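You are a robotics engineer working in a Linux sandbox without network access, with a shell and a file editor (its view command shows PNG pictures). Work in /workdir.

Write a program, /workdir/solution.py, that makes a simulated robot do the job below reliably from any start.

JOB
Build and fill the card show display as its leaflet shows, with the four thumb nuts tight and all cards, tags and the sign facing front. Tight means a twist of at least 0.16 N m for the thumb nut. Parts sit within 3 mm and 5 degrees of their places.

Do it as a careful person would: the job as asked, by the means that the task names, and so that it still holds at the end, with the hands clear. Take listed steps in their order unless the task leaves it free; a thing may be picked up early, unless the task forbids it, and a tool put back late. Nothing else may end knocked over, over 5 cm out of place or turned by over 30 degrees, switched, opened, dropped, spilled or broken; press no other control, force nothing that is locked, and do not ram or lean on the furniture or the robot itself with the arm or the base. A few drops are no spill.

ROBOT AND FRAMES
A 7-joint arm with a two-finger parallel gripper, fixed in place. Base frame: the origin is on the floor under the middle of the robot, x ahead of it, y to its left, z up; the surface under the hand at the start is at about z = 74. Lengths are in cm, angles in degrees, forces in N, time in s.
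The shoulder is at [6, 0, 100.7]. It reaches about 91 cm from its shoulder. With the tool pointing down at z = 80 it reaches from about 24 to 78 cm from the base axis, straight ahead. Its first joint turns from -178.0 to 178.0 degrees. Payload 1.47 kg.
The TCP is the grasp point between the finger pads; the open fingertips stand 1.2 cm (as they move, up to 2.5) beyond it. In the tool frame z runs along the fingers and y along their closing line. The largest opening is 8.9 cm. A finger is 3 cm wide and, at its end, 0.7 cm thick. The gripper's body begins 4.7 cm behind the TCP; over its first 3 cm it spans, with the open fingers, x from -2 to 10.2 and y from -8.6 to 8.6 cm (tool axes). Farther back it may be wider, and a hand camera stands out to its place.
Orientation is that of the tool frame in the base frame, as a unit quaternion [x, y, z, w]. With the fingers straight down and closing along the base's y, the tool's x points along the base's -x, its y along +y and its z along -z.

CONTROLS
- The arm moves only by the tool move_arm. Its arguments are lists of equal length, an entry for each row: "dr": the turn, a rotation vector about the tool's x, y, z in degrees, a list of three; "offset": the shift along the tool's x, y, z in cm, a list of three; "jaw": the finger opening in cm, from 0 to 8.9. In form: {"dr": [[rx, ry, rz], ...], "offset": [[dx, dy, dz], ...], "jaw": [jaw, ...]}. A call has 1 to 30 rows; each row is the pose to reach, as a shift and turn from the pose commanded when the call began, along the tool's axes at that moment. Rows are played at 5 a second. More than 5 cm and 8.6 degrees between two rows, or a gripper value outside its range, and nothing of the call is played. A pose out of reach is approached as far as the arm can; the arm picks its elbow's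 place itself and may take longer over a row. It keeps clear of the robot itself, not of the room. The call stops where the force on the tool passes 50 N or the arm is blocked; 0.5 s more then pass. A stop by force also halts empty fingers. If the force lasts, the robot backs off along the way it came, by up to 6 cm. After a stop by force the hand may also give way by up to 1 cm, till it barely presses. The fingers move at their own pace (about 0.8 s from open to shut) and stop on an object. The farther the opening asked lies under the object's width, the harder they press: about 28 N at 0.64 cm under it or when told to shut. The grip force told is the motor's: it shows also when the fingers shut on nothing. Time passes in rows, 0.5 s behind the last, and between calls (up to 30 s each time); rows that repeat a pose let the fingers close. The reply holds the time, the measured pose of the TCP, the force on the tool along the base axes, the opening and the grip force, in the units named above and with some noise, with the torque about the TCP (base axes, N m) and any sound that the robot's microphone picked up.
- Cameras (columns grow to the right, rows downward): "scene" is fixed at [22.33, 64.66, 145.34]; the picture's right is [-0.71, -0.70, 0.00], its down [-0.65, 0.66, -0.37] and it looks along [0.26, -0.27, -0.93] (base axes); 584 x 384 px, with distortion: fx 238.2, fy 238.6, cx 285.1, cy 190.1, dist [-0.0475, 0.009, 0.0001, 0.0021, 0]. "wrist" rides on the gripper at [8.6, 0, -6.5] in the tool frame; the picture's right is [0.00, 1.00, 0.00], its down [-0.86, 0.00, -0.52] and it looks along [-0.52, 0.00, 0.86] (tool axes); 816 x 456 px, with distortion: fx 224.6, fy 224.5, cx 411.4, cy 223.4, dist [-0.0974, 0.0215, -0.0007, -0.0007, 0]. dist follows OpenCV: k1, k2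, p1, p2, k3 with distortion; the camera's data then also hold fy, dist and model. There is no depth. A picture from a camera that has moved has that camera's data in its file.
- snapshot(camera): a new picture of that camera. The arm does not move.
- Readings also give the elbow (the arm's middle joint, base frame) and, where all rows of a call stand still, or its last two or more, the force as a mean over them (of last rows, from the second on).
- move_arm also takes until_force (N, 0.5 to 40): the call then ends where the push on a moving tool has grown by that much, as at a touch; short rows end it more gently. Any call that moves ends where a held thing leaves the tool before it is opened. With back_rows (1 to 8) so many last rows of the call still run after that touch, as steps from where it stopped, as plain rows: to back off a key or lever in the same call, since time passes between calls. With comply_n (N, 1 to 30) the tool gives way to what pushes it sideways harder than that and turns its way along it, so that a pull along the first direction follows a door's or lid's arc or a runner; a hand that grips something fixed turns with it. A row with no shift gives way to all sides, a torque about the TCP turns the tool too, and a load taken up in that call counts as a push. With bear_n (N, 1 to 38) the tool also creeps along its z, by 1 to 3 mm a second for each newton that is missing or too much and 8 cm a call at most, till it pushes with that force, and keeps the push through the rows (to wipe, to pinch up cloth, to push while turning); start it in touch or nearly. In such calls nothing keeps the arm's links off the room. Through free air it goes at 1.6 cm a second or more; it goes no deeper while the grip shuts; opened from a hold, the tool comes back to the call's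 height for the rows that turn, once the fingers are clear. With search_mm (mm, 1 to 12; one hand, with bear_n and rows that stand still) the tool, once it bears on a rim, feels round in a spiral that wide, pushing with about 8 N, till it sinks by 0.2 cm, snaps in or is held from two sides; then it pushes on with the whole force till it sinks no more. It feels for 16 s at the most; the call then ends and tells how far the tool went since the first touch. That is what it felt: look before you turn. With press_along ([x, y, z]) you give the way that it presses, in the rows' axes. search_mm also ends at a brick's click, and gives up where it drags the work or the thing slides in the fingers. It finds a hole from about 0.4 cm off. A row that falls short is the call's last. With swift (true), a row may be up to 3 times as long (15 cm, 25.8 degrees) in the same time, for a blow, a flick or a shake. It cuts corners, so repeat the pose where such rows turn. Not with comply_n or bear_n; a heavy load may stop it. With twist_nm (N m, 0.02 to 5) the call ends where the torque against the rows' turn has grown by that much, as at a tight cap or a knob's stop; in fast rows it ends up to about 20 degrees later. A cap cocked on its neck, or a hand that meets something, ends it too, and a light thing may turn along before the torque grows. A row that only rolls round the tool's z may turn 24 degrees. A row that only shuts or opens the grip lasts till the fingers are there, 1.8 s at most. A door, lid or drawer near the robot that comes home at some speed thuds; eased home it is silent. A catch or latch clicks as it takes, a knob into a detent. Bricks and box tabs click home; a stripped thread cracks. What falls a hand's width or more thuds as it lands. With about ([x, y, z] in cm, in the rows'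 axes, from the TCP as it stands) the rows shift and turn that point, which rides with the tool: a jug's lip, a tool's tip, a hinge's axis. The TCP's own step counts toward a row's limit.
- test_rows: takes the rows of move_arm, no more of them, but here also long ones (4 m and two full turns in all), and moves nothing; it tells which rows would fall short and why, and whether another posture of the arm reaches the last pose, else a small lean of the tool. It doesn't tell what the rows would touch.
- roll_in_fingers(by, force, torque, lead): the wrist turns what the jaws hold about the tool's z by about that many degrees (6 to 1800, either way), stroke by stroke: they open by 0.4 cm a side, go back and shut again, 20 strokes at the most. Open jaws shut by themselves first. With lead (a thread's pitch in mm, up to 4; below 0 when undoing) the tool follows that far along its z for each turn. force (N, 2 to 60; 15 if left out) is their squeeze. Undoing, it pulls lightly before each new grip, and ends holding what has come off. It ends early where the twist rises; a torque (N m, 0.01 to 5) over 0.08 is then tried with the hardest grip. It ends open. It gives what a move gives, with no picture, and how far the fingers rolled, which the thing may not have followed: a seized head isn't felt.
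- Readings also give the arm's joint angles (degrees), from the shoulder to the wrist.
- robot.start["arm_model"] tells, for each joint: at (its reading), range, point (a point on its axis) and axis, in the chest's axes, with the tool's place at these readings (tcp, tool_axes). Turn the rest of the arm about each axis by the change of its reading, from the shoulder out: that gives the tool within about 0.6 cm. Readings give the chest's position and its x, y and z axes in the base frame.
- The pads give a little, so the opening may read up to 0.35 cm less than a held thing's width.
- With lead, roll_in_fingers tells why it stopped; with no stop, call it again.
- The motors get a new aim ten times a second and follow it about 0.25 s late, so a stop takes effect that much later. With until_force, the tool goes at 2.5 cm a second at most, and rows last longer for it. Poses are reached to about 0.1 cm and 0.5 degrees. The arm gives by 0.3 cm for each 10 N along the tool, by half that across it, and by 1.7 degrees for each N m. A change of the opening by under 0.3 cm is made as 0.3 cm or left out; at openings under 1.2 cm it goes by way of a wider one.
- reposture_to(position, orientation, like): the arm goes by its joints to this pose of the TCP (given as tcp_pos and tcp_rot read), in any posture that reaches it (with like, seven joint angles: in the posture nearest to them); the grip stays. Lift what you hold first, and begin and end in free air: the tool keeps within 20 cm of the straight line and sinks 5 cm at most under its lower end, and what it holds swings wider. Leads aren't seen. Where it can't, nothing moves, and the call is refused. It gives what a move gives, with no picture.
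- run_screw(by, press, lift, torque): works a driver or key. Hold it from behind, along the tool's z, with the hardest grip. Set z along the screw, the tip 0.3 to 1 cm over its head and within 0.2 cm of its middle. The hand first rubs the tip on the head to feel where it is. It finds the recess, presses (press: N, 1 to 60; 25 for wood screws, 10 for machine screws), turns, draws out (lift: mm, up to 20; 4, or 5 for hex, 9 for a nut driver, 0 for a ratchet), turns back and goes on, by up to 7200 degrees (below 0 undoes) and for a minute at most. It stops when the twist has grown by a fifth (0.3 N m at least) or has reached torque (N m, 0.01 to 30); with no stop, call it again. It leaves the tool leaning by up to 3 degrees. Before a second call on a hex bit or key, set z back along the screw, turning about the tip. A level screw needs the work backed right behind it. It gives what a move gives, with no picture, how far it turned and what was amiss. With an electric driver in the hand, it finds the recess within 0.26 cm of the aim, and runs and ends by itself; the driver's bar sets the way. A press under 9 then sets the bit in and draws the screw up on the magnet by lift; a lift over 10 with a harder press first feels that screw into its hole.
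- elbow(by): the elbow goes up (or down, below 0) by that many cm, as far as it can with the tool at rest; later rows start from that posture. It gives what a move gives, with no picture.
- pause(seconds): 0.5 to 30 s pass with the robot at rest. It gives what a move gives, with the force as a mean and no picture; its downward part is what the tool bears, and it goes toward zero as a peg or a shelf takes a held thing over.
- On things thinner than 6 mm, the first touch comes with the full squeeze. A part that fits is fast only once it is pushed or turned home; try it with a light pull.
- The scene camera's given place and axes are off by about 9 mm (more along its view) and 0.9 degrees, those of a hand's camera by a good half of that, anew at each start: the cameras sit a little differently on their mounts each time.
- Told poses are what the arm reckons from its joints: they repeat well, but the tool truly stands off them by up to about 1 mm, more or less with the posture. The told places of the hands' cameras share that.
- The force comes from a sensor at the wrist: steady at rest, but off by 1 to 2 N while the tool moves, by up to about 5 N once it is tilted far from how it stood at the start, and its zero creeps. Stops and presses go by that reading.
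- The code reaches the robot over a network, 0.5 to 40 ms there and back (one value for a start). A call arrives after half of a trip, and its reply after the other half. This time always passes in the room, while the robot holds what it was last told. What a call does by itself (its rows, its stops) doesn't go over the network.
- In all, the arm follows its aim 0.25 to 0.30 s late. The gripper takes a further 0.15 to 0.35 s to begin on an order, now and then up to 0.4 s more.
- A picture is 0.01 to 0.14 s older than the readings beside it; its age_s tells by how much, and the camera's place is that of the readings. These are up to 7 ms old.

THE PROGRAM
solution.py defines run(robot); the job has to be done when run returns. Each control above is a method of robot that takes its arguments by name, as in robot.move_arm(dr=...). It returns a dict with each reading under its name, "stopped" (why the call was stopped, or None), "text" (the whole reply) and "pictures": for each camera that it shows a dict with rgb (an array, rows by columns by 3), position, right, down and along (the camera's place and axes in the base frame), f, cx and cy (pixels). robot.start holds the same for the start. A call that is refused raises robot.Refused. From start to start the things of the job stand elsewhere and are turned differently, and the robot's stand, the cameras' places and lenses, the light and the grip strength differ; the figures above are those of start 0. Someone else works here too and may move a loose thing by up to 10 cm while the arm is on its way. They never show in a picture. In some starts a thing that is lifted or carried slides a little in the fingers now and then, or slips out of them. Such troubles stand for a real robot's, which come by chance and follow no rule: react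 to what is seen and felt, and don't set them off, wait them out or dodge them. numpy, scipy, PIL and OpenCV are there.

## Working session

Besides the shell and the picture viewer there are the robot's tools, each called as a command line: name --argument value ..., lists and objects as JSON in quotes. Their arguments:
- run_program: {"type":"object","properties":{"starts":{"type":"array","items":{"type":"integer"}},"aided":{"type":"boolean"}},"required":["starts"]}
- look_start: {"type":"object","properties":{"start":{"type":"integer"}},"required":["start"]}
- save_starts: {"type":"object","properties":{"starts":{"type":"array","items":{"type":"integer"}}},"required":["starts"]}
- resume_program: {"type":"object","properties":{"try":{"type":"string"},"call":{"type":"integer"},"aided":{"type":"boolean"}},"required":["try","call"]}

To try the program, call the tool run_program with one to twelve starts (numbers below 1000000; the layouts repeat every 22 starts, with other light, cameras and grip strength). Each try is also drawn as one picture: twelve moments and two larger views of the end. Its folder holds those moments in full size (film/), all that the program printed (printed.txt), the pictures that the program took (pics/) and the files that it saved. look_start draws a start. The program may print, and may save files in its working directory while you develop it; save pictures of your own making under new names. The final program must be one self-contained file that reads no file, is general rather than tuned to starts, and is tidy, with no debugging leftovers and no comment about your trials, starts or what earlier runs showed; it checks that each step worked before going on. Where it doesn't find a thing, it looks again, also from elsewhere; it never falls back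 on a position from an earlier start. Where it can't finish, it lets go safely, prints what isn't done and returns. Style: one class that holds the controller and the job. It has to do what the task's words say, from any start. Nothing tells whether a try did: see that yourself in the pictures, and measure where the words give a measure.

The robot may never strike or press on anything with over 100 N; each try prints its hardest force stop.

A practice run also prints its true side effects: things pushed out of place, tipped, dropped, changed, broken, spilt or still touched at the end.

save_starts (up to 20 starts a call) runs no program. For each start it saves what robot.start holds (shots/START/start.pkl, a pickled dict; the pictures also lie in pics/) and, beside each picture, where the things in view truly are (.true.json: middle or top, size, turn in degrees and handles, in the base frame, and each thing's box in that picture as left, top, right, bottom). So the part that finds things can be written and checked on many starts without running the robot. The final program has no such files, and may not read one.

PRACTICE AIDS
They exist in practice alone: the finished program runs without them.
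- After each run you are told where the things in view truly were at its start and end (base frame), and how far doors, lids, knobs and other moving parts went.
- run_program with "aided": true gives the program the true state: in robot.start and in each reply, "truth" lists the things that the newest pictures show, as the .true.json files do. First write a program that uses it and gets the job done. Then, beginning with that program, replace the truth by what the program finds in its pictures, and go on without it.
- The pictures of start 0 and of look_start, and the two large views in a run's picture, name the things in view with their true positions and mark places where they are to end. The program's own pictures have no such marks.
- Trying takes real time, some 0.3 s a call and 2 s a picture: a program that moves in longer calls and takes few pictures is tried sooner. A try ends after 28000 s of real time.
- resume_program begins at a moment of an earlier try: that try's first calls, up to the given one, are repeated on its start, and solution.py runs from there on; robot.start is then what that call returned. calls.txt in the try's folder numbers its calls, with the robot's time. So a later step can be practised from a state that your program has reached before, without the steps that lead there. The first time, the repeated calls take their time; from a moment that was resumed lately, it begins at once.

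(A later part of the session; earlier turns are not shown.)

```bash
cd /workdir && wc -l src/*.py && cat src/10_head.py src/20_shapes.py
```

```text
  156 src/10_head.py
  193 src/20_shapes.py
  232 src/30_motion.py
  235 src/40_vision.py
  241 src/50_find.py
  488 src/60_hand.py
 1545 total
"""Builds and fills the card show display as its leaflet shows.

Lengths are in cm, angles in degrees, poses are 4 x 4 matrices. Every part is a small model of
edges and boxes. Its origin is the middle of its foot, x runs along it, z is up, and its front
faces -y. The models are fitted to pictures of the hand camera, both where the parts stand and
while they are held, so each part is aimed at its seat from what one picture shows of the two.
"""
import itertools
from types import SimpleNamespace

import cv2
import numpy as np
from numpy.linalg import inv, norm
from scipy import fft
from scipy.optimize import linear_sum_assignment
from scipy.spatial.transform import Rotation

X, Y, Z = np.eye(3)

OPEN = 8.9
TABLE = 74.0
SURVEY_HEIGHT = 110.0
ARM_SPAN = 64.0
TRAY_TOP = 0.9
LEAFLET_LEAN = 28.5
PLINTH_TOP = 2.2
RIM_ASIDE = 0.7
NUT_START = 0.5
NUT_TWIST = 0.22
FLAT = ("card", "tag", "sign")
PLAY = 0.12
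LEAN_LIMIT = {"card": 2.1, "tag": 3.8, "sign": 3.8}
GRIP_HEIGHT = {"tag": 1.7, "sign": 1.5}
ENTRY = {"side": 1.4, "rail": 3.2, "nut": 1.0, "card": 1.6, "tag": 1.0, "sign": 1.0}
TAPS = sorted(itertools.product((0.0, 0.12, -0.12, 0.24, -0.24), (0.0, 0.1, -0.1, 0.2, -0.2)),
              key=lambda tap: np.hypot(tap[0] / 0.121, tap[1] / 0.1))
HOLDER_DEPTH = {"side": 1.2, "card": 1.6, "tag": 1.2, "sign": 1.2}

SIZES = {
    "plinth": (30.0, 20.0, 2.2), "side": (9.0, 1.2, 7.6), "rail": (28.4, 2.8, 2.2),
    "nut": (2.5, 2.5, 1.5), "card": (8.0, 0.6, 13.6), "tag": (3.4, 0.3, 4.2),
    "sign": (11.0, 0.3, 3.0),
}
FINGER_EDGES = (
    ((1.4, 0.25, -0.03), (1.4, 0.85, -0.03), (0, 0, 1)),
    ((-1.1, 0.0, -0.15), (1.0, 0.0, -0.17), (0, -1, 0)),
    ((-1.42, 0.0, -0.4), (-1.42, 0.0, -3.4), (0, -1, 0)),
    ((1.4, 0.84, -0.2), (1.4, 0.84, -1.5), (0, 1, 0)),
    ((1.4, 0.94, -2.0), (1.4, 0.95, -3.8), (0, 1, 0)),
)
STATIONS = ("plinth", "card tray", "kit tray")
STUDS = ((-3.0, 3.6), (3.0, 7.6))
STUD_LENGTH = 3.2
STUD_SPAN = 12.8
CARD_HOLDERS = [(-6.2, -11.5 + 4.6 * i) for i in range(6)]
TAG_HOLDERS = [(5.8, -11.5 + 6.0 * i) for i in range(3)]
SIGN_HOLDER = (5.6, 8.5)
SIDE_HOLDERS = [(-2.0, -7.0), (-2.0, 7.0)]
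COLOURS = {
    "red card": (190, 35, 40), "blue card": (35, 65, 160), "yellow card": (210, 185, 35),
    "green card": (40, 130, 60), "purple card": (105, 45, 150), "orange card": (210, 105, 35),
    "teal tag": (50, 165, 150), "pink tag": (225, 115, 165), "white tag": (200, 200, 195),
}

# The leaflet's steps: the part, its kind, what carries it, and its x and y there.
STEPS = (
    ("left side", "side", "plinth", -STUD_SPAN, 4.2),
    ("right side", "side", "plinth", STUD_SPAN, 4.2),
    ("lower rail", "rail", "plinth", 0.0, 1.2),
    ("lower left nut", "nut", "lower rail", -STUD_SPAN, 0.0),
    ("lower right nut", "nut", "lower rail", STUD_SPAN, 0.0),
    ("upper rail", "rail", "plinth", 0.0, 7.2),
    ("upper left nut", "nut", "upper rail", -STUD_SPAN, 0.0),
    ("upper right nut", "nut", "upper rail", STUD_SPAN, 0.0),
    ("white tag", "tag", "plinth", 0.0, -4.5),
    ("pink tag", "tag", "lower rail", 0.0, 0.0),
    ("teal tag", "tag", "upper rail", 0.0, 0.0),
    ("sign", "sign", "plinth", 0.0, -8.2),
    ("blue card", "card", "plinth", 6.5, -4.5),
    ("red card", "card", "plinth", -6.5, -4.5),
    ("green card", "card", "lower rail", 6.5, 0.0),
    ("yellow card", "card", "lower rail", -6.5, 0.0),
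    ("orange card", "card", "upper rail", 6.5, 0.0),
    ("purple card", "card", "upper rail", -6.5, 0.0),
)


class DisplayBuilder:
    """The controller and the job. A step that can't go on raises RuntimeError."""

    def __init__(self, robot):
        self.robot = robot
        self.now = robot.start
        self.jaw = OPEN
        self.table = TABLE
        self.shapes = self.make_shapes()
        self.things = []
        self.named = {}
        self.held = None
        self.lost = None
        self.grip = None
        self.mount_error = np.eye(4)
        self.read_arm(robot.start)
        self.aim = self.tool()
        self.mount = inv(self.tool()) @ self.make_view(robot.start["pictures"]["wrist"]).told

    # ------------------------------------------------------------------ poses

    @staticmethod
    def pose(x=0.0, y=0.0, z=0.0, yaw=0.0, pitch=0.0, roll=0.0):
        matrix = np.eye(4)
        matrix[:3, :3] = Rotation.from_euler("ZYX", [yaw, pitch, roll], degrees=True).as_matrix()
        matrix[:3, 3] = x, y, z
        return matrix

    @staticmethod
    def twists(steps):
        """Poses for rows of a shift and a rotation vector."""
        steps = np.asarray(steps, float)
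        matrices = np.tile(np.eye(4), steps.shape[:-1] + (1, 1))
        matrices[..., :3, :3] = Rotation.from_rotvec(steps[..., 3:], degrees=True).as_matrix()
        matrices[..., :3, 3] = steps[..., :3]
        return matrices

    @staticmethod
    def between(start, goal):
        """The shift and the rotation vector from one pose to another, in the first one's axes."""
        step = inv(start) @ goal
        return np.r_[step[:3, 3], Rotation.from_matrix(step[:3, :3]).as_rotvec(degrees=True)]

    @staticmethod
    def carry(pose, points):
        return points @ pose[:3, :3].T + pose[:3, 3]

    @staticmethod
    def shifted(pose, shift):
        moved = pose.copy()
        moved[:3, 3] += shift
        return moved

    @staticmethod
    def wrap(angle):
        return (angle + 180.0) % 360.0 - 180.0

    @staticmethod
    def yaw_of(pose):
        return np.degrees(np.arctan2(pose[1, 0], pose[0, 0]))

    def hand(self, point, heading, tilt=0.0):
        """A tool pose that points down, the camera facing heading; tilt lifts the camera."""
        return self.pose(*point, heading, tilt) @ self.pose(pitch=180.0)

    @staticmethod
    def heading_of(tool):
        return np.degrees(np.arctan2(-tool[0, 1], tool[1, 1]))

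    # ------------------------------------------------------------------ models
    # An edge sample is a row of: point, direction, the normals of its two faces, the widths of
    # these faces, and 1 where the first face is known to be the brighter side.

    @staticmethod
    def line(start, end, first, second, widths, bright=0.0):
        start, end = np.array(start, float), np.array(end, float)
        length = norm(end - start)
        count = int(np.clip(length / 0.3, 1, 8 + length))
        along = 0.5 + ((np.arange(count) + 0.5) / count - 0.5) * max(0.3, 1.0 - 0.2 / length)
        rest = np.r_[(end - start) / length, first, second, widths, bright]
        return np.c_[start + along[:, None] * (end - start), np.tile(rest, (count, 1))]

    def box_edges(self, low, high):
        corners, size, axes = np.array([low, high], float), np.subtract(high, low), np.eye(3)
        edges = []
        for along, a, b in itertools.product(range(3), (0, 1), (0, 1)):
            i, j = (along + 1) % 3, (along + 2) % 3
            ends = corners.copy()
            ends[:, i], ends[:, j] = corners[a, i], corners[b, j]
            edges.append(self.line(*ends, axes[i] * (2 * a - 1), axes[j] * (2 * b - 1),
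                                   (size[j], size[i])))
        return np.vstack(edges)

    def slot_edges(self, x, y, z, length, width):
        middle, edges = np.array([x, y, z]), []
        for along, across in ((length * X / 2, width * Y / 2), (width * Y / 2, length * X / 2)):
            for side in (across, -across):
                edges.append(self.line(middle + side - along, middle + side + along, Z,
                                       -side / norm(side), (9.0, 9.0), 1.0))
        return np.vstack(edges)

    @staticmethod
    def ring_edges(x, z, radius, count, up=1.0, hole=False):
        angles = np.linspace(0.0, 2 * np.pi, count, endpoint=False)
        out = np.c_[np.cos(angles), np.sin(angles), np.zeros(count)]
        return np.c_[out * radius + [x, 0.0, z], np.cross(Z, out), np.tile(up * Z, (count, 1)),
                     -out if hole else out,
                     np.tile([9.0, 9.0, 1.0] if hole else [radius, 1.5, 0.0], (count, 1))]

    def side_edges(self):
        outline = [(-4.5, 0.0), (-4.5, 3.6), (1.5, 3.6), (1.5, 7.6), (4.5, 7.6), (4.5, 0.0)]
        corners = np.array([(x, 0.0, z) for x, z in outline])
        runs = np.roll(corners, -1, axis=0) - corners
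        lengths = norm(runs, axis=1)
        normals = np.cross(runs, Y) / lengths[:, None]
        edges = []
        for i, corner in enumerate(corners):
            for face in (Y, -Y):
                edges.append(self.line(corner + 0.6 * face, corner + runs[i] + 0.6 * face,
                                       normals[i], face, (1.2, 3.0)))
            if i != 2:
                edges.append(self.line(corner - 0.6 * Y, corner + 0.6 * Y, normals[i],
                                       normals[i - 1], (lengths[i], lengths[i - 1])))
        return np.vstack(edges)

    def make_shapes(self):
        """Each kind's edges, solid boxes and round posts (x, y, z, height, radius)."""
        def block(size, x=0.0, y=0.0, z=0.0):
            return (x - size[0] / 2, y - size[1] / 2, z), (x + size[0] / 2, y + size[1] / 2, z + size[2])

        def shape(boxes, more=(), posts=(), outline=None):
            edges = [self.box_edges(*box) for box in boxes] if outline is None else [outline]
            return SimpleNamespace(edges=np.vstack(edges + list(more)), posts=np.reshape(posts, (-1, 5)),
                                   boxes=np.array(boxes, float))

        def row(y):
            return [self.slot_edges(x, y, 2.2, length, width)
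                    for x, length, width in ((-6.5, 8.14, 0.74), (0.0, 3.54, 0.42), (6.5, 8.14, 0.74))]

        shapes = {kind: shape([block(SIZES[kind])]) for kind in ("card", "tag", "sign")}
        shapes["plinth"] = shape(
            [block(SIZES["plinth"])],
            row(-4.5) + [self.slot_edges(0.0, -8.2, 2.2, 11.14, 0.42)]
            + [self.slot_edges(x, 4.2, 2.2, 1.3, 9.1) for x in (-STUD_SPAN, STUD_SPAN)])
        shapes["rail"] = shape(
            [block(SIZES["rail"])],
            row(0.0) + [self.ring_edges(x, 2.2, 0.37, 12, hole=True) for x in (-STUD_SPAN, STUD_SPAN)])
        shapes["side"] = shape(
            [block((9.0, 1.2, 3.6)), block((3.0, 1.2, 7.6), 3.0)]
            + [block((0.5, 0.5, STUD_LENGTH), x, z=z) for x, z in STUDS],
            posts=[(x, 0.0, z, STUD_LENGTH, 0.29) for x, z in STUDS], outline=self.side_edges())
        shapes["nut"] = shape(
            [block((1.8, 1.8, 1.5))],
            [self.ring_edges(0.0, 0.0, 1.25, 28, up=-1.0), self.ring_edges(0.0, 1.5, 0.3, 14, hole=True)],
            posts=[(0.0, 0.0, 0.0, 1.5, 1.25)], outline=self.ring_edges(0.0, 1.5, 1.25, 28))
        board = block((24.0, 30.0, TRAY_TOP))
        shapes["kit tray"] = shape(
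            [board] + [block((2.8, 10.6, 1.2), x, y, TRAY_TOP) for x, y in SIDE_HOLDERS])
        shapes["card tray"] = shape(
            [board, block((10.0, 27.0, 1.6), -6.2, 0.0, TRAY_TOP),
             block((12.4, 1.9, 1.2), *SIGN_HOLDER, TRAY_TOP)]
            + [block((5.0, 1.9, 1.2), x, y, TRAY_TOP) for x, y in TAG_HOLDERS],
            [self.slot_edges(x, y, TRAY_TOP + 1.6, 8.2, 0.8) for x, y in CARD_HOLDERS])
        shapes["leaflet"] = shape([block((42.4, 0.1, 30.0))])
        return shapes

    @staticmethod
    def fingertip(opening):
        """How far the fingertips stand beyond the TCP; the fingers swing on 5.5 cm links."""
        return np.sqrt(5.5 ** 2 - (opening / 2 - 0.9) ** 2) - 3.0

    def hand_boxes(self, opening):
        """The fingers, their links, the body, the wrist and, last, the camera, in the tool's axes."""
        tip, half = self.fingertip(opening), opening / 2
        boxes = []
        for wide, thick, back, front in ((1.5, 0.85, tip - 1.9, tip), (1.5, 1.15, tip - 3.9, tip - 1.7),
                                         (1.9, 2.0, tip - 5.6, tip - 3.8), (1.9, 3.2, -5.0, tip - 5.2),
                                         (1.5, min(5.1, 8.6 - half), -7.7, -3.7)):
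            boxes.append(((-wide, half, back), (wide, half + thick, front)))
            boxes.append(((-wide, -half - thick, back), (wide, -half, front)))
        return np.array(boxes + [((-2.0, -4.0, -7.0), (4.0, 4.0, -4.7)),
                                 ((-3.9, -5.6, -15.0), (3.9, 5.6, -6.9)),
                                 ((-4.8, -4.8, -29.0), (4.8, 4.8, -15.0)),
                                 ((4.0, -2.8, -11.0), (10.6, 2.8, -4.7))])

    def fingers(self, view):
        """The outline of the open fingers, as a thing; they are darker than what lies behind."""
        origin, edges = np.array([0.0, view.opening / 2, self.fingertip(view.opening)]), []
        for (start, end, outward), side in itertools.product(FINGER_EDGES, ((1, 1, 1), (1, -1, 1))):
            edges.append(self.line((origin + start) * side, (origin + end) * side, X,
                                   np.multiply(outward, side), (9.0, 9.0), -1.0))
        shape = SimpleNamespace(edges=np.vstack(edges), posts=[], boxes=None)
        return SimpleNamespace(shape=shape, pose=view.tool)

    def new_thing(self, kind, pose, name=None):
        return SimpleNamespace(kind=kind, shape=self.shapes[kind], pose=pose, name=name,
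                               carrier=None, members=(), slots=[], loose=kind == "nut")

    def probe(self, thing):
        """A stand-in for a thing, to try poses with."""
        return SimpleNamespace(**{**vars(thing), "members": (thing, *thing.members)})

    def carried(self, thing):
        """All that a thing carries, directly or not."""
        parts = [t for t in self.standing() if t.carrier is thing]
        return parts + [other for part in parts for other in self.carried(part)]

    def group(self, thing, parts):
        """A thing and some parts that stand square on it, as one rigid thing."""
        whole, edges, boxes, posts = self.new_thing(thing.kind, thing.pose), [], [], []
        whole.members = [thing] + parts
        for member in whole.members:
            pose, shape = inv(thing.pose) @ member.pose, member.shape
            turned = (shape.edges[:, 3:12].reshape(-1, 3, 3) @ pose[:3, :3].T).reshape(-1, 9)
            edges.append(np.c_[self.carry(pose, shape.edges[:, :3]), turned, shape.edges[:, 12:]])
            boxes.append(np.sort(self.carry(pose, shape.boxes), axis=1))
            posts.append(np.c_[self.carry(pose, shape.posts[:, :3]), shape.posts[:, 3:]])
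        whole.shape = SimpleNamespace(edges=np.vstack(edges), boxes=np.vstack(boxes), posts=np.vstack(posts))
        return whole

    def relocate(self, thing, pose):
        """Gives a thing a new pose; what it carries goes along."""
        for part in self.carried(thing):
            part.pose = pose @ inv(thing.pose) @ part.pose
        thing.pose = pose

    def add_thing(self, thing, name=None):
        self.things.append(thing)
        if name:
            thing.name = name
            self.named[name] = thing
        return thing

    def standing(self, *but):
        """The things that are neither in the hand nor lost."""
        return [t for t in self.things if all(t is not other for other in (self.held, self.lost, *but))]

    def solids(self, placed):
        """Middles, axes and half sizes of the boxes of some (boxes, pose) pairs."""
        middles = np.vstack([self.carry(pose, boxes.mean(1)) for boxes, pose in placed])
        axes = np.vstack([np.tile(pose[:3, :3], (len(boxes), 1, 1)) for boxes, pose in placed])
        halves = np.vstack([(boxes[:, 1] - boxes[:, 0]) / 2 for boxes, _ in placed])
        return middles, axes, halves

    def clearance(self, tools, opening, load=None, but=()):
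        """The least gap between the hand with its load (boxes, grip) and the known things."""
        slab = np.array([((-150.0, -150.0, -9.0), (150.0, 150.0, 0.0))])
        world = [(t.shape.boxes, t.pose) for t in self.standing(*but)]
        middle, axes, half = self.solids(world + [(slab, self.pose(z=self.table))])
        own = self.solids([(self.hand_boxes(opening), np.eye(4))] + ([load] if load else []))
        gaps = []
        for tool in tools:
            own_axes = tool[:3, :3] @ own[1]
            apart = middle[None] - self.carry(tool, own[0])[:, None]
            cosines = np.abs(np.einsum("aki,bkj->abij", own_axes, axes))
            first = (np.abs(np.einsum("aki,abk->abi", own_axes, apart)) - own[2][:, None]
                     - np.einsum("abij,bj->abi", cosines, half))
            second = (np.abs(np.einsum("bkj,abk->abj", axes, apart)) - half[None]
                      - np.einsum("abij,ai->abj", cosines, own[2]))
            gaps.append(np.maximum(first.max(2), second.max(2)).min())
        return np.array(gaps)
```

```bash
cd /workdir && cat src/30_motion.py src/40_vision.py
```

```text
    # ------------------------------------------------------------------ the arm

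    def read_arm(self, start):
        model, chest = start["arm_model"], np.eye(4)
        chest[:3, :3], chest[:3, 3] = np.transpose(start["chest axes"]), start["chest position"]
        self.rest_angles = np.array(model["at"], float)
        self.joint_points = self.carry(chest, np.array(model["point"], float))
        self.joint_axes = np.array(model["axis"], float) @ chest[:3, :3].T
        self.joint_axes /= norm(self.joint_axes, axis=1)[:, None]
        tool = self.pose(*model["tcp"])
        tool[:3, :3] = Rotation.from_matrix(np.transpose(model["tool_axes"])).as_matrix()
        self.rest_tool = chest @ tool
        self.shoulder = self.joint_points[1]
        wrist = self.carry(inv(self.rest_tool), self.joint_points[5])
        self.wrist_back, self.wrist_aside = -wrist[2], norm(wrist[:2])

    def forward(self, angles):
        """The tool's pose at these joint angles, and its change per radian of each joint."""
        turns = Rotation.from_rotvec(self.joint_axes * (angles - self.rest_angles)[:, None],
                                     degrees=True).as_matrix()
        chain, points, axes = np.eye(4), [], []
        for turn, point, axis in zip(turns, self.joint_points, self.joint_axes):
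            points.append(self.carry(chain, point))
            axes.append(chain[:3, :3] @ axis)
            link = np.eye(4)
            link[:3, :3], link[:3, 3] = turn, point - turn @ point
            chain = chain @ link
        tool, axes = chain @ self.rest_tool, np.array(axes)
        return tool, np.vstack([np.cross(axes, tool[:3, 3] - np.array(points)).T, 30.0 * axes.T])

    def posture(self, tool):
        """Joint angles for a tool pose with the elbow up, or None."""
        if self.stretch(tool) > ARM_SPAN:
            return None
        angles = np.array([self.bearing(tool), 12.0, 0.0, 105.0, 0.0, 80.0, self.wrist_roll(tool)])
        ease = np.array([1.0, 1.0, 0.05, 1.0, 1.0, 1.0, 1.0])
        for _ in range(60):
            reached, slopes = self.forward(angles)
            turn = Rotation.from_matrix(tool[:3, :3] @ reached[:3, :3].T).as_rotvec()
            miss = np.r_[tool[:3, 3] - reached[:3, 3], 30.0 * turn]
            if norm(miss) < 0.05:
                return self.wrap(angles)
            slopes = slopes * ease
            step = np.degrees(ease * (slopes.T @ np.linalg.solve(slopes @ slopes.T + np.eye(6), miss)))
            angles = angles + step * min(1.0, 15.0 / np.abs(step).max())
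            angles[3] = np.clip(angles[3], 30.0, 175.0)
        return None

    def stretch(self, tool):
        """How far the wrist is from the shoulder at a tool pose."""
        x, y, z = (self.shoulder - tool[:3, 3]) @ tool[:3, :3]
        return np.hypot(np.hypot(x, y) - self.wrist_aside, z + self.wrist_back)

    def bearing(self, pose):
        x, y = pose[:2, 3] - self.shoulder[:2]
        return np.degrees(np.arctan2(y, x))

    def distance(self, pose):
        return norm(pose[:2, 3] - self.shoulder[:2])

    def around(self, bearing, distance, height):
        angle = np.radians(bearing)
        return np.r_[self.shoulder[:2] + distance * np.array([np.cos(angle), np.sin(angle)]), height]

    def wrist_roll(self, tool):
        """About what the last joint reads at a tool pose; it is 0 with the camera facing in."""
        return self.wrap(self.bearing(tool) - self.heading_of(tool) - 180.0)

    def within_reach(self, tool, span=ARM_SPAN - 0.5):
        """The pose, drawn in toward the robot as far as the arm needs."""
        inward = -(self.around(self.bearing(tool), 1.0, 0.0) - self.around(0.0, 0.0, 0.0))
        while self.stretch(tool) > span and self.distance(tool) > 25.0:
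            tool = self.shifted(tool, 0.25 * inward)
        return tool

    # ------------------------------------------------------------------ motion

    def tool(self):
        pose = self.pose(*self.now["tcp_pos"])
        pose[:3, :3] = Rotation.from_quat(self.now["tcp_rot"]).as_matrix()
        return pose

    def opening(self):
        return self.now["gripper_width"]

    def call(self, control, **arguments):
        try:
            reply = getattr(self.robot, control)(**arguments)
        except self.robot.Refused as refusal:
            raise RuntimeError(f"{control} was refused: {refusal}") from refusal
        if "tcp_pos" in reply:
            self.now = reply
        if control not in ("move_arm", "pause", "snapshot"):
            self.aim = self.tool()
        return reply

    def rows(self, steps, **options):
        """Plays rows of a shift and a turn; tells whether something stopped them.

        The joints stick a little, so the commanded pose (aim) is reckoned from the rows and only
        drawn part of the way toward each reading.
        """
        steps = np.asarray(steps, float)
        reply = self.call("move_arm", offset=steps[:, :3].tolist(), dr=steps[:, 3:].tolist(),
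                          jaw=[float(self.jaw)] * len(steps), **options)
        self.aim = self.aim @ self.twists(steps[-1])
        lag = self.between(self.aim, self.tool())
        lost = reply["stopped"] or norm(lag[:3]) > 0.25 or norm(lag[3:]) > 1.0
        self.aim = self.aim @ self.twists(lag * (1.0 if lost else 0.35))
        if self.held is not None and (self.opening() < SIZES[self.held.kind][1] / 2
                                      or "left the tool" in (reply["stopped"] or "")):
            self.held.pose, self.lost, self.held = self.tool() @ self.grip, self.held, None
            raise RuntimeError("it slipped out of the fingers")
        return bool(reply["stopped"])

    def follow(self, way, **options):
        """Moves through closely spaced poses; tells whether something stopped the arm."""
        way = list(way) + [way[-1]]
        while way:
            start, steps = self.aim, []
            while way and len(steps) < 30:
                step = self.between(start, way[0])
                last = steps[-1] if steps else np.zeros(6)
                if steps and norm(step[3:]) > 150.0:
                    break
                excess = max(norm((step - last)[:3]) / 4.5, norm((step - last)[3:]) / 8.2)
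                if excess > 1.0:
                    step = last + (step - last) / np.ceil(excess)
                else:
                    way.pop(0)
                steps.append(step)
            if self.rows(steps, **options):
                return True
            if way and norm(self.between(self.tool(), start @ self.twists(steps[-1]))[:3]) > 5.0:
                return True
        return False

    def straight(self, start, goal, pace=2.0):
        step = self.between(start, goal)
        count = int(np.ceil(max(norm(step[:3]) / pace, norm(step[3:]) / 6.0, 1.0)))
        return list(start @ self.twists(np.outer(np.arange(1, count + 1) / count, step)))

    def move(self, goal, pace=2.0, **options):
        return self.follow(self.straight(self.aim, goal, pace), **options)

    def home_in(self, goal, shift=0.07, turn=0.35):
        """Moves a short way through free air, till the tool reads close to its goal."""
        for _ in range(4):
            miss = self.between(self.tool(), goal)
            if norm(miss[:3]) < shift and norm(miss[3:]) < turn:
                return
            if self.move(goal):
                raise RuntimeError("the hand met something")
        if norm(self.between(self.tool(), goal)[:3]) > 0.4:
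            raise RuntimeError("the arm doesn't reach its goal")

    def slide(self, shift, pace, **options):
        return self.move(self.shifted(self.aim, shift), pace, **options)

    def set_jaw(self, opening):
        self.jaw = opening
        self.rows(np.zeros((2, 6)))

    def load(self):
        return None if self.held is None else (self.held.shape.boxes, self.grip)

    def arc(self, start, goal, turn):
        """Poses round the robot from start to goal while the heading changes by turn."""
        ends = np.array([[self.bearing(p), self.distance(p), p[2, 3]] for p in (start, goal)])
        heading = self.heading_of(start)
        lean = self.pose(yaw=-heading) @ self.shifted(start, -start[:3, 3])
        last_lean = self.pose(yaw=-heading - turn) @ self.shifted(goal, -goal[:3, 3])
        tip = self.between(lean, last_lean)
        length = norm((ends[1] - ends[0]) * [np.radians(ends[:, 1].max()), 1.0, 1.0])
        count = int(np.ceil(max(length / 3.0, (abs(turn) + norm(tip)) / 7.0, 1.0)))
        return [self.pose(*self.around(*(ends[0] + part * (ends[1] - ends[0]))), heading + part * turn)
                @ lean @ self.twists(part * tip) for part in np.arange(1, count + 1) / count]

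    def route(self, goal):
        """The simplest way to goal that keeps the hand and its load clear of the known things."""
        start, angles = self.aim, self.posture(goal)
        if angles is None:
            raise RuntimeError("a place is out of reach")
        rolls = [joint + self.wrap(self.wrist_roll(tool) - joint)
                 for tool, joint in ((start, self.now["joint angles"][6]), (goal, angles[6]))]
        turn = self.bearing(goal) - self.bearing(start) - (rolls[1] - rolls[0])
        opening = max(self.jaw, self.opening())
        end_gaps = self.clearance([start, goal], opening, self.load())
        options = itertools.product((0.0, 4.0, 9.0, 14.0, 20.0, 26.0), *[(0.0, 7.0, -7.0, 14.0, -14.0)] * 2)
        best = None
        for rise, *asides in sorted(options, key=lambda o: o[0] + 1.5 * (abs(o[1]) + abs(o[2]))):
            height = max(start[2, 3], goal[2, 3]) + rise
            if height > 122.0 and rise:
                continue
            first, last = [self.shifted(tool, aside * self.pose(yaw=self.heading_of(tool))[:3, 0])
                           for tool, aside in zip((start, goal), asides)]
            stops = [start, first] + [self.shifted(p, (height - p[2, 3]) * Z) for p in (first, last)]
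            stops = [start] + [self.within_reach(p, ARM_SPAN) for p in stops[1:] + [last]] + [goal]
            way = []
            for leg, (a, b) in enumerate(zip(stops, stops[1:])):
                if leg == 2:
                    way += self.arc(a, b, turn)
                elif norm(a - b) > 0.01:
                    way += self.straight(a, b, 2.5) + [b] * (leg < 2)
            way = [self.within_reach(p, ARM_SPAN) for p in way]
            points = np.array([p[:3, 3] for p in way])
            wanted = np.minimum.reduce([np.full(len(way), 2.0)] + [
                gap - 0.15 + 0.1 * norm(points - tool[:3, 3], axis=1)
                for gap, tool in zip(end_gaps, (start, goal))])
            gaps = self.clearance(way, opening, self.load())
            lack = (wanted - gaps).max()
            if lack <= 0.0:
                return way
            if gaps.min() > min(0.5, end_gaps.min() - 0.15) and (best is None or lack < best[0]):
                best = lack, way
        if best is None:
            raise RuntimeError("no free way to the next place")
        return best[1]

    def travel(self, goal):
        if self.follow(self.route(goal)):
            raise RuntimeError("the arm was stopped on its way")
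        self.home_in(goal, 0.25, 1.0)

    def unwind(self, bearing):
        """Puts the arm in its plain elbow-up posture, high above the table."""
        start = self.tool()
        self.move(self.within_reach(self.shifted(start, max(0.0, SURVEY_HEIGHT - start[2, 3]) * Z)), 3.0)
        goal = self.hand(self.around(bearing, 50.0, SURVEY_HEIGHT), bearing + 180.0, 20.0)
        self.call("reposture_to", position=goal[:3, 3].tolist(), like=self.posture(goal).tolist(),
                  orientation=Rotation.from_matrix(goal[:3, :3]).as_quat().tolist())

    # ------------------------------------------------------------------ pictures

    def look(self):
        """A picture of the hand camera, taken at rest."""
        self.call("pause", seconds=0.5)
        return self.make_view(self.call("snapshot", camera="wrist")["pictures"]["wrist"])

    def make_view(self, picture):
        told = self.pose(*picture["position"])
        told[:3, :3] = Rotation.from_matrix(
            np.transpose([picture[axis] for axis in ("right", "down", "along")])).as_matrix()
        image = cv2.GaussianBlur(np.asarray(picture["rgb"], np.float32), (0, 0), 0.6)
        grain = np.median(norm(image[1:, ::4] - image[:-1, ::4], axis=2))
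        return SimpleNamespace(
            told=told, image=image, faint=max(4.0, 2.2 * grain), edge_maps={},
            focal=np.array([picture["f"], picture.get("fy", picture["f"])]),
            middle=np.array([picture["cx"], picture["cy"]]) - 0.5, dist=picture.get("dist", np.zeros(5)),
            tool=self.tool(), opening=self.opening(), held=self.held, grip=self.grip)

    def camera(self, view):
        return view.told @ self.mount_error

    def project(self, view, points):
        """Pixels of points; those beside or behind the camera land far outside the picture."""
        local = self.carry(inv(self.camera(view)), points)
        depth = np.maximum(local[..., 2], 1e-6)
        x, y = local[..., 0] / depth, local[..., 1] / depth
        k1, k2, p1, p2, k3 = view.dist
        r2 = np.minimum(x * x + y * y, 5.0)
        scale = 1.0 + r2 * (k1 + r2 * (k2 + r2 * k3))
        bent = np.stack([x * scale + 2 * p1 * x * y + p2 * (r2 + 2 * x * x),
                         y * scale + p1 * (r2 + 2 * y * y) + 2 * p2 * x * y], -1)
        return np.where((r2 < 5.0)[..., None], bent * view.focal + view.middle, -1e4)

    @staticmethod
    def sample(image, pixels):
        pixels = np.asarray(pixels, np.float32)
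        return cv2.remap(image, pixels[..., 0], pixels[..., 1], cv2.INTER_LINEAR)

    def hidden(self, view, points, thing):
        """Which points the hand, the thing itself or other known things hide."""
        placed = [(self.hand_boxes(view.opening)[:-1], view.tool), (thing.shape.boxes, thing.pose)]
        placed += [(t.shape.boxes, view.tool @ view.grip if t is view.held else t.pose)
                   for t in self.things if all(t is not own for own in (thing, self.lost, *thing.members))]
        middle, axes, half = self.solids(placed)
        half = half - 0.03
        half[:len(placed[0][0])] += [0.15, 0.06, 0.15]
        eye = np.einsum("bki,bk->bi", axes, self.camera(view)[:3, 3] - middle)[:, None]
        rays = (points[None] - middle[:, None]) @ axes - eye
        rays[np.abs(rays) < 1e-9] = 1e-9
        near, far = (-half[:, None] - eye) / rays, (half[:, None] - eye) / rays
        enter, leave = np.minimum(near, far).max(2), np.maximum(near, far).min(2)
        return ((enter < leave) & (enter < 1.0) & (enter > 0.0)).any(0)

    def seen_edges(self, thing, view):
        """A thing's edge samples that a view shows: points, pixels, normals and bright sides."""
        eye = self.carry(inv(thing.pose), self.camera(view)[:3, 3])
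        edges = [thing.shape.edges]
        for *foot, height, radius in thing.shape.posts:
            toward = (eye - foot) * [1.0, 1.0, 0.0]
            span = max(norm(toward), 1.01 * radius)
            toward, cosine = toward / span, radius / span
            for side in (1.0, -1.0):
                rim = foot + radius * (cosine * toward
                                       + side * np.sqrt(1 - cosine ** 2) * np.cross(Z, toward))
                edges.append(self.line(rim, rim + height * Z, toward, -toward, (9.0, 9.0)))
        edges = np.vstack(edges)
        sight = eye - edges[:, :3]
        span = norm(sight, axis=1)
        facing = np.c_[(sight * edges[:, 6:9]).sum(1), (sight * edges[:, 9:12]).sum(1)] / span[:, None]
        thin = (facing * edges[:, 12:14]).min(1) * view.focal[0] / span < 2.5
        endwise = np.abs((sight * edges[:, 3:6]).sum(1)) / span > 0.985
        edges = edges[(facing.max(1) > 0.02) & ~((facing.min(1) > 0.0) & thin) & ~endwise]
        points = self.carry(thing.pose, edges[:, :3])
        pixels = self.project(view, points)
        keep = ((pixels > 4.0) & (pixels < np.array(view.image.shape[1::-1]) - 5.0)).all(1)
        if thing.shape.boxes is not None:
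            keep[keep] = ~self.hidden(view, points[keep], thing)
        edges, points, pixels = edges[keep], points[keep], pixels[keep]
        along = self.project(view, points + 0.01 * edges[:, 3:6] @ thing.pose[:3, :3].T) - pixels
        normals = along[:, ::-1] * [-1.0, 1.0] / np.maximum(norm(along, axis=1), 1e-9)[:, None]
        outward = self.project(view, points + 0.01 * edges[:, 9:12] @ thing.pose[:3, :3].T) - pixels
        return points, pixels, normals, -np.sign((outward * normals).sum(1)) * edges[:, 14]

    def nearest_edges(self, view, pixels, normals, bright, radius):
        """How far along each normal the picture has an edge, and that edge's contrast."""
        steps = np.arange(-radius - 1.0, radius + 1.01, 0.25)
        lines = pixels[:, None] + steps[None, :, None] * normals[:, None]
        along = (normals[:, ::-1] * [-1.0, 1.0])[:, None]
        profiles = sum(self.sample(view.image, lines + k * along) for k in (-1.0, 0.0, 1.0)) / 3.0
        slopes, steps = profiles[:, 4:] - profiles[:, :-4], steps[2:-2]
        contrast = norm(slopes, axis=2) * (slopes.sum(2) * bright[:, None] >= 0.0)
        inner = contrast[:, 1:-1]
        peaks = inner * ((inner >= contrast[:, 2:]) & (inner > contrast[:, :-2]))
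        best = (np.sqrt(peaks) * np.exp(-0.85 * (steps[1:-1] / radius) ** 2)).argmax(1)
        index = np.arange(len(best))
        before, peak, after = (contrast[index, best + k] for k in range(3))
        nudge = np.clip(0.5 * (before - after) / np.minimum(before - 2 * peak + after, -1e-6), -0.5, 0.5)
        return steps[best + 1] + 0.25 * nudge, peaks[index, best]

    @staticmethod
    def edge_field(image, faint, blur):
        """Edge strength (at most 1) and doubled edge direction, as two channels."""
        gx, gy = (cv2.Sobel(image, cv2.CV_32F, *order, scale=0.125) for order in ((1, 0), (0, 1)))
        xx, yy, xy = (cv2.GaussianBlur(product.sum(2), (0, 0), 0.7) for product in (gx * gx, gy * gy, gx * gy))
        field = np.dstack([xx - yy, 2 * xy]) / (xx + yy + (1.5 * faint) ** 2)[..., None]
        return cv2.GaussianBlur(field.astype(np.float32), (0, 0), blur)

    # ------------------------------------------------------------------ fitting

    def sweep(self, thing, views, reach, count, about=None, blur=1.0):
        """Moves a thing to the best pose on a grid of shifts and turns of the frame about."""
        about = thing.pose if about is None else about
        grid = [np.linspace(-r, r, n) if r else [0.0] for r, n in zip(reach, count)]
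        steps = np.stack(np.meshgrid(*grid, indexing="ij"), -1).reshape(-1, 6)
        moves = about @ self.twists(steps) @ inv(about)
        score, total = np.zeros(len(moves)), 1
        for view in views:
            points, _, normals, _ = self.seen_edges(thing, view)
            skip = 1 + len(points) // 150
            points, normals = points[::skip], normals[::skip]
            if blur not in view.edge_maps:
                view.edge_maps[blur] = self.edge_field(view.image, view.faint, blur)
            doubled = np.c_[normals[:, 0] ** 2 - normals[:, 1] ** 2, 2 * normals.prod(1)]
            total += len(points)
            for first in range(0, len(moves) * bool(len(points)), 2000):
                part = moves[first:first + 2000]
                moved = points @ part[:, :3, :3].transpose(0, 2, 1) + part[:, None, :3, 3]
                found = self.sample(view.edge_maps[blur], self.project(view, moved))
                score[first:first + 2000] += (found * doubled).sum((1, 2))
        score = score / total - 0.01 * norm(steps / np.maximum(reach, 1e-6), axis=1)
        thing.pose = moves[score.argmax()] @ thing.pose

    def fit(self, thing, views, spread, about=None, radii=(2.5, 1.5, 1.5), calibrate=False):
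        """Fits a thing's pose to its edges; spread is how far it may be off in the frame about.

        With calibrate, the camera's place on its mount is fitted along, at last to the fingers too.
        """
        about = thing.pose.copy() if about is None else about
        spread = np.r_[spread, [0.5] * 3 * calibrate, [0.3] * 3 * calibrate]
        first_pose, first_error, state = thing.pose, self.mount_error, np.zeros(len(spread))
        for radius in radii:
            slopes, misses, weights = [np.zeros((0, len(state)))], [[]], [[]]
            subjects = [(thing, view) for view in views]
            subjects += [(self.fingers(view), view) for view in views if calibrate and radius < 4.5]
            for subject, view in subjects:
                points, pixels, normals, bright = self.seen_edges(subject, view)
                if not len(points):
                    continue
                offsets, contrast = self.nearest_edges(view, pixels, normals, bright, radius)
                pull = np.stack([((self.project(view, points + 0.01 * axis) - pixels) * normals).sum(1)
                                 for axis in (X, Y, Z)], 1) / 0.01
                columns = []
                for frame, sign in [(about, subject is thing)] + [(self.camera(view), -1.0)] * calibrate:
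                    local, arm = sign * pull @ frame[:3, :3], self.carry(inv(frame), points)
                    columns += [local, np.radians(np.cross(arm, local))]
                slopes.append(np.hstack(columns))
                misses.append(offsets)
                weights.append((contrast > view.faint) * np.minimum(1.0, contrast / 25.0)
                               / (0.6 if subject is thing else 0.3) ** 2)
            slopes, misses, weights = np.vstack(slopes), np.hstack(misses), np.hstack(weights)
            step = np.zeros(len(state))
            for softness in (0.6, 0.35, 0.25):
                trust = weights / (1.0 + ((misses - slopes @ step) / (softness * radius)) ** 2)
                step = np.linalg.solve(slopes.T @ (slopes * trust[:, None]) + np.diag(spread ** -2.0),
                                       slopes.T @ (trust * misses) - state / spread ** 2)
            state += step
            thing.pose = about @ self.twists(state[:6]) @ inv(about) @ first_pose
            if calibrate:
                self.mount_error = first_error @ self.twists(state[6:])
        return self.support(thing, views)

    def support(self, thing, views, crosswise=False):
        """The share of a thing's visible edges that the pictures bear out.

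        With crosswise, only the edges count that fix the thing along its length.
        """
        if crosswise:
            edges, thing = thing.shape.edges, self.probe(thing)
            thing.shape = SimpleNamespace(**{**vars(thing.shape), "edges": edges[np.abs(edges[:, 3]) < 0.7]})
        found, total = 0.0, 0
        for view in views:
            points, pixels, normals, bright = self.seen_edges(thing, view)
            if len(points):
                offsets, contrast = self.nearest_edges(view, pixels, normals, bright, 1.5)
                _, other = self.nearest_edges(view, pixels, normals[:, ::-1] * [-1.0, 1.0], 0.0 * bright, 0.5)
                found += ((np.abs(offsets) < 0.8) & (contrast > np.maximum(view.faint, 1.5 * other))).sum()
                total += len(points)
        return found / max(total, 5 if crosswise else 20)

    def spots(self, shape, foot, views, middle, radius, turns, cell, count):
        """The likeliest poses of a shape that stands at height foot, from its tops' edges."""
        level = shape.edges[np.abs(shape.edges[:, 5]) < 0.1]
        tops = {top: level[np.abs(level[:, 2] - top) < 0.01]
                for top in (shape.boxes[0, 1, 2], shape.boxes[:, 1, 2].max())}
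        tops = {top: edges for top, edges in tops.items() if len(edges)}
        size = fft.next_fast_len(int(2 * (radius + norm(level[:, :2], axis=1).max()) / cell) + 2)
        ticks = (np.arange(2 * size) - size - 0.5) * cell / 2
        spectra = {}
        for (number, view), top in itertools.product(enumerate(views), tops):
            pixels = self.project(view, np.stack(np.broadcast_arrays(
                middle[0] + ticks[None], middle[1] + ticks[:, None], foot + top), -1))
            inside = self.sample(np.ones(view.image.shape[:2], np.float32), pixels) > 0.99
            field = self.edge_field(self.sample(view.image, pixels), view.faint, 1.2)
            field *= cv2.erode(inside.astype(np.uint8), np.ones((9, 9), np.uint8))[..., None]
            field = cv2.resize(field, (size, size), interpolation=cv2.INTER_AREA)
            spectra[number, top] = fft.fft2(field[..., 0] + 1j * field[..., 1])
        best, best_turn = np.full((size, size), -1.0), np.zeros((size, size))
        for turn in turns:
            turned, templates = self.pose(yaw=turn)[:2, :2].T, {}
            for top, edges in tops.items():
                cells = np.rint(edges[:, :2] @ turned / cell).astype(int) % size
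                template = np.zeros((size, size), np.complex64)
                np.add.at(template, (cells[:, 1], cells[:, 0]), -((edges[:, 3:5] @ turned) @ [1, 1j]) ** 2)
                templates[top] = np.conj(fft.fft2(template))
            for number in range(len(views)):
                score = fft.ifft2(sum(spectra[number, top] * templates[top] for top in tops)).real
                best_turn[score > best] = turn
                best = np.maximum(best, score)
        ticks = (np.arange(size) - size / 2) * cell
        best[np.hypot(ticks[None], ticks[:, None]) > radius] = -1.0
        poses = []
        for _ in range(count):
            row, column = np.unravel_index(best.argmax(), best.shape)
            poses.append(self.pose(middle[0] + ticks[column], middle[1] + ticks[row], foot,
                                   best_turn[row, column]))
            best[np.hypot(ticks[None] - ticks[column], ticks[:, None] - ticks[row]) < 5 * cell] = -1.0
        return poses

    def settle(self, thing, views, slack=0.6, turn=3.0):
        """Refits an upright thing that is within slack and turn of where it is thought to be."""
        count = 2 * int(np.ceil(slack / 0.15)) + 1
        self.sweep(thing, views, (slack, slack, 0, 0, 0, turn), (count, count, 1, 1, 1, 2 * int(turn) + 1))
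        return self.fit(thing, views, (0.3, 0.3, 0.04, 0.1, 0.1, 2.0))
```

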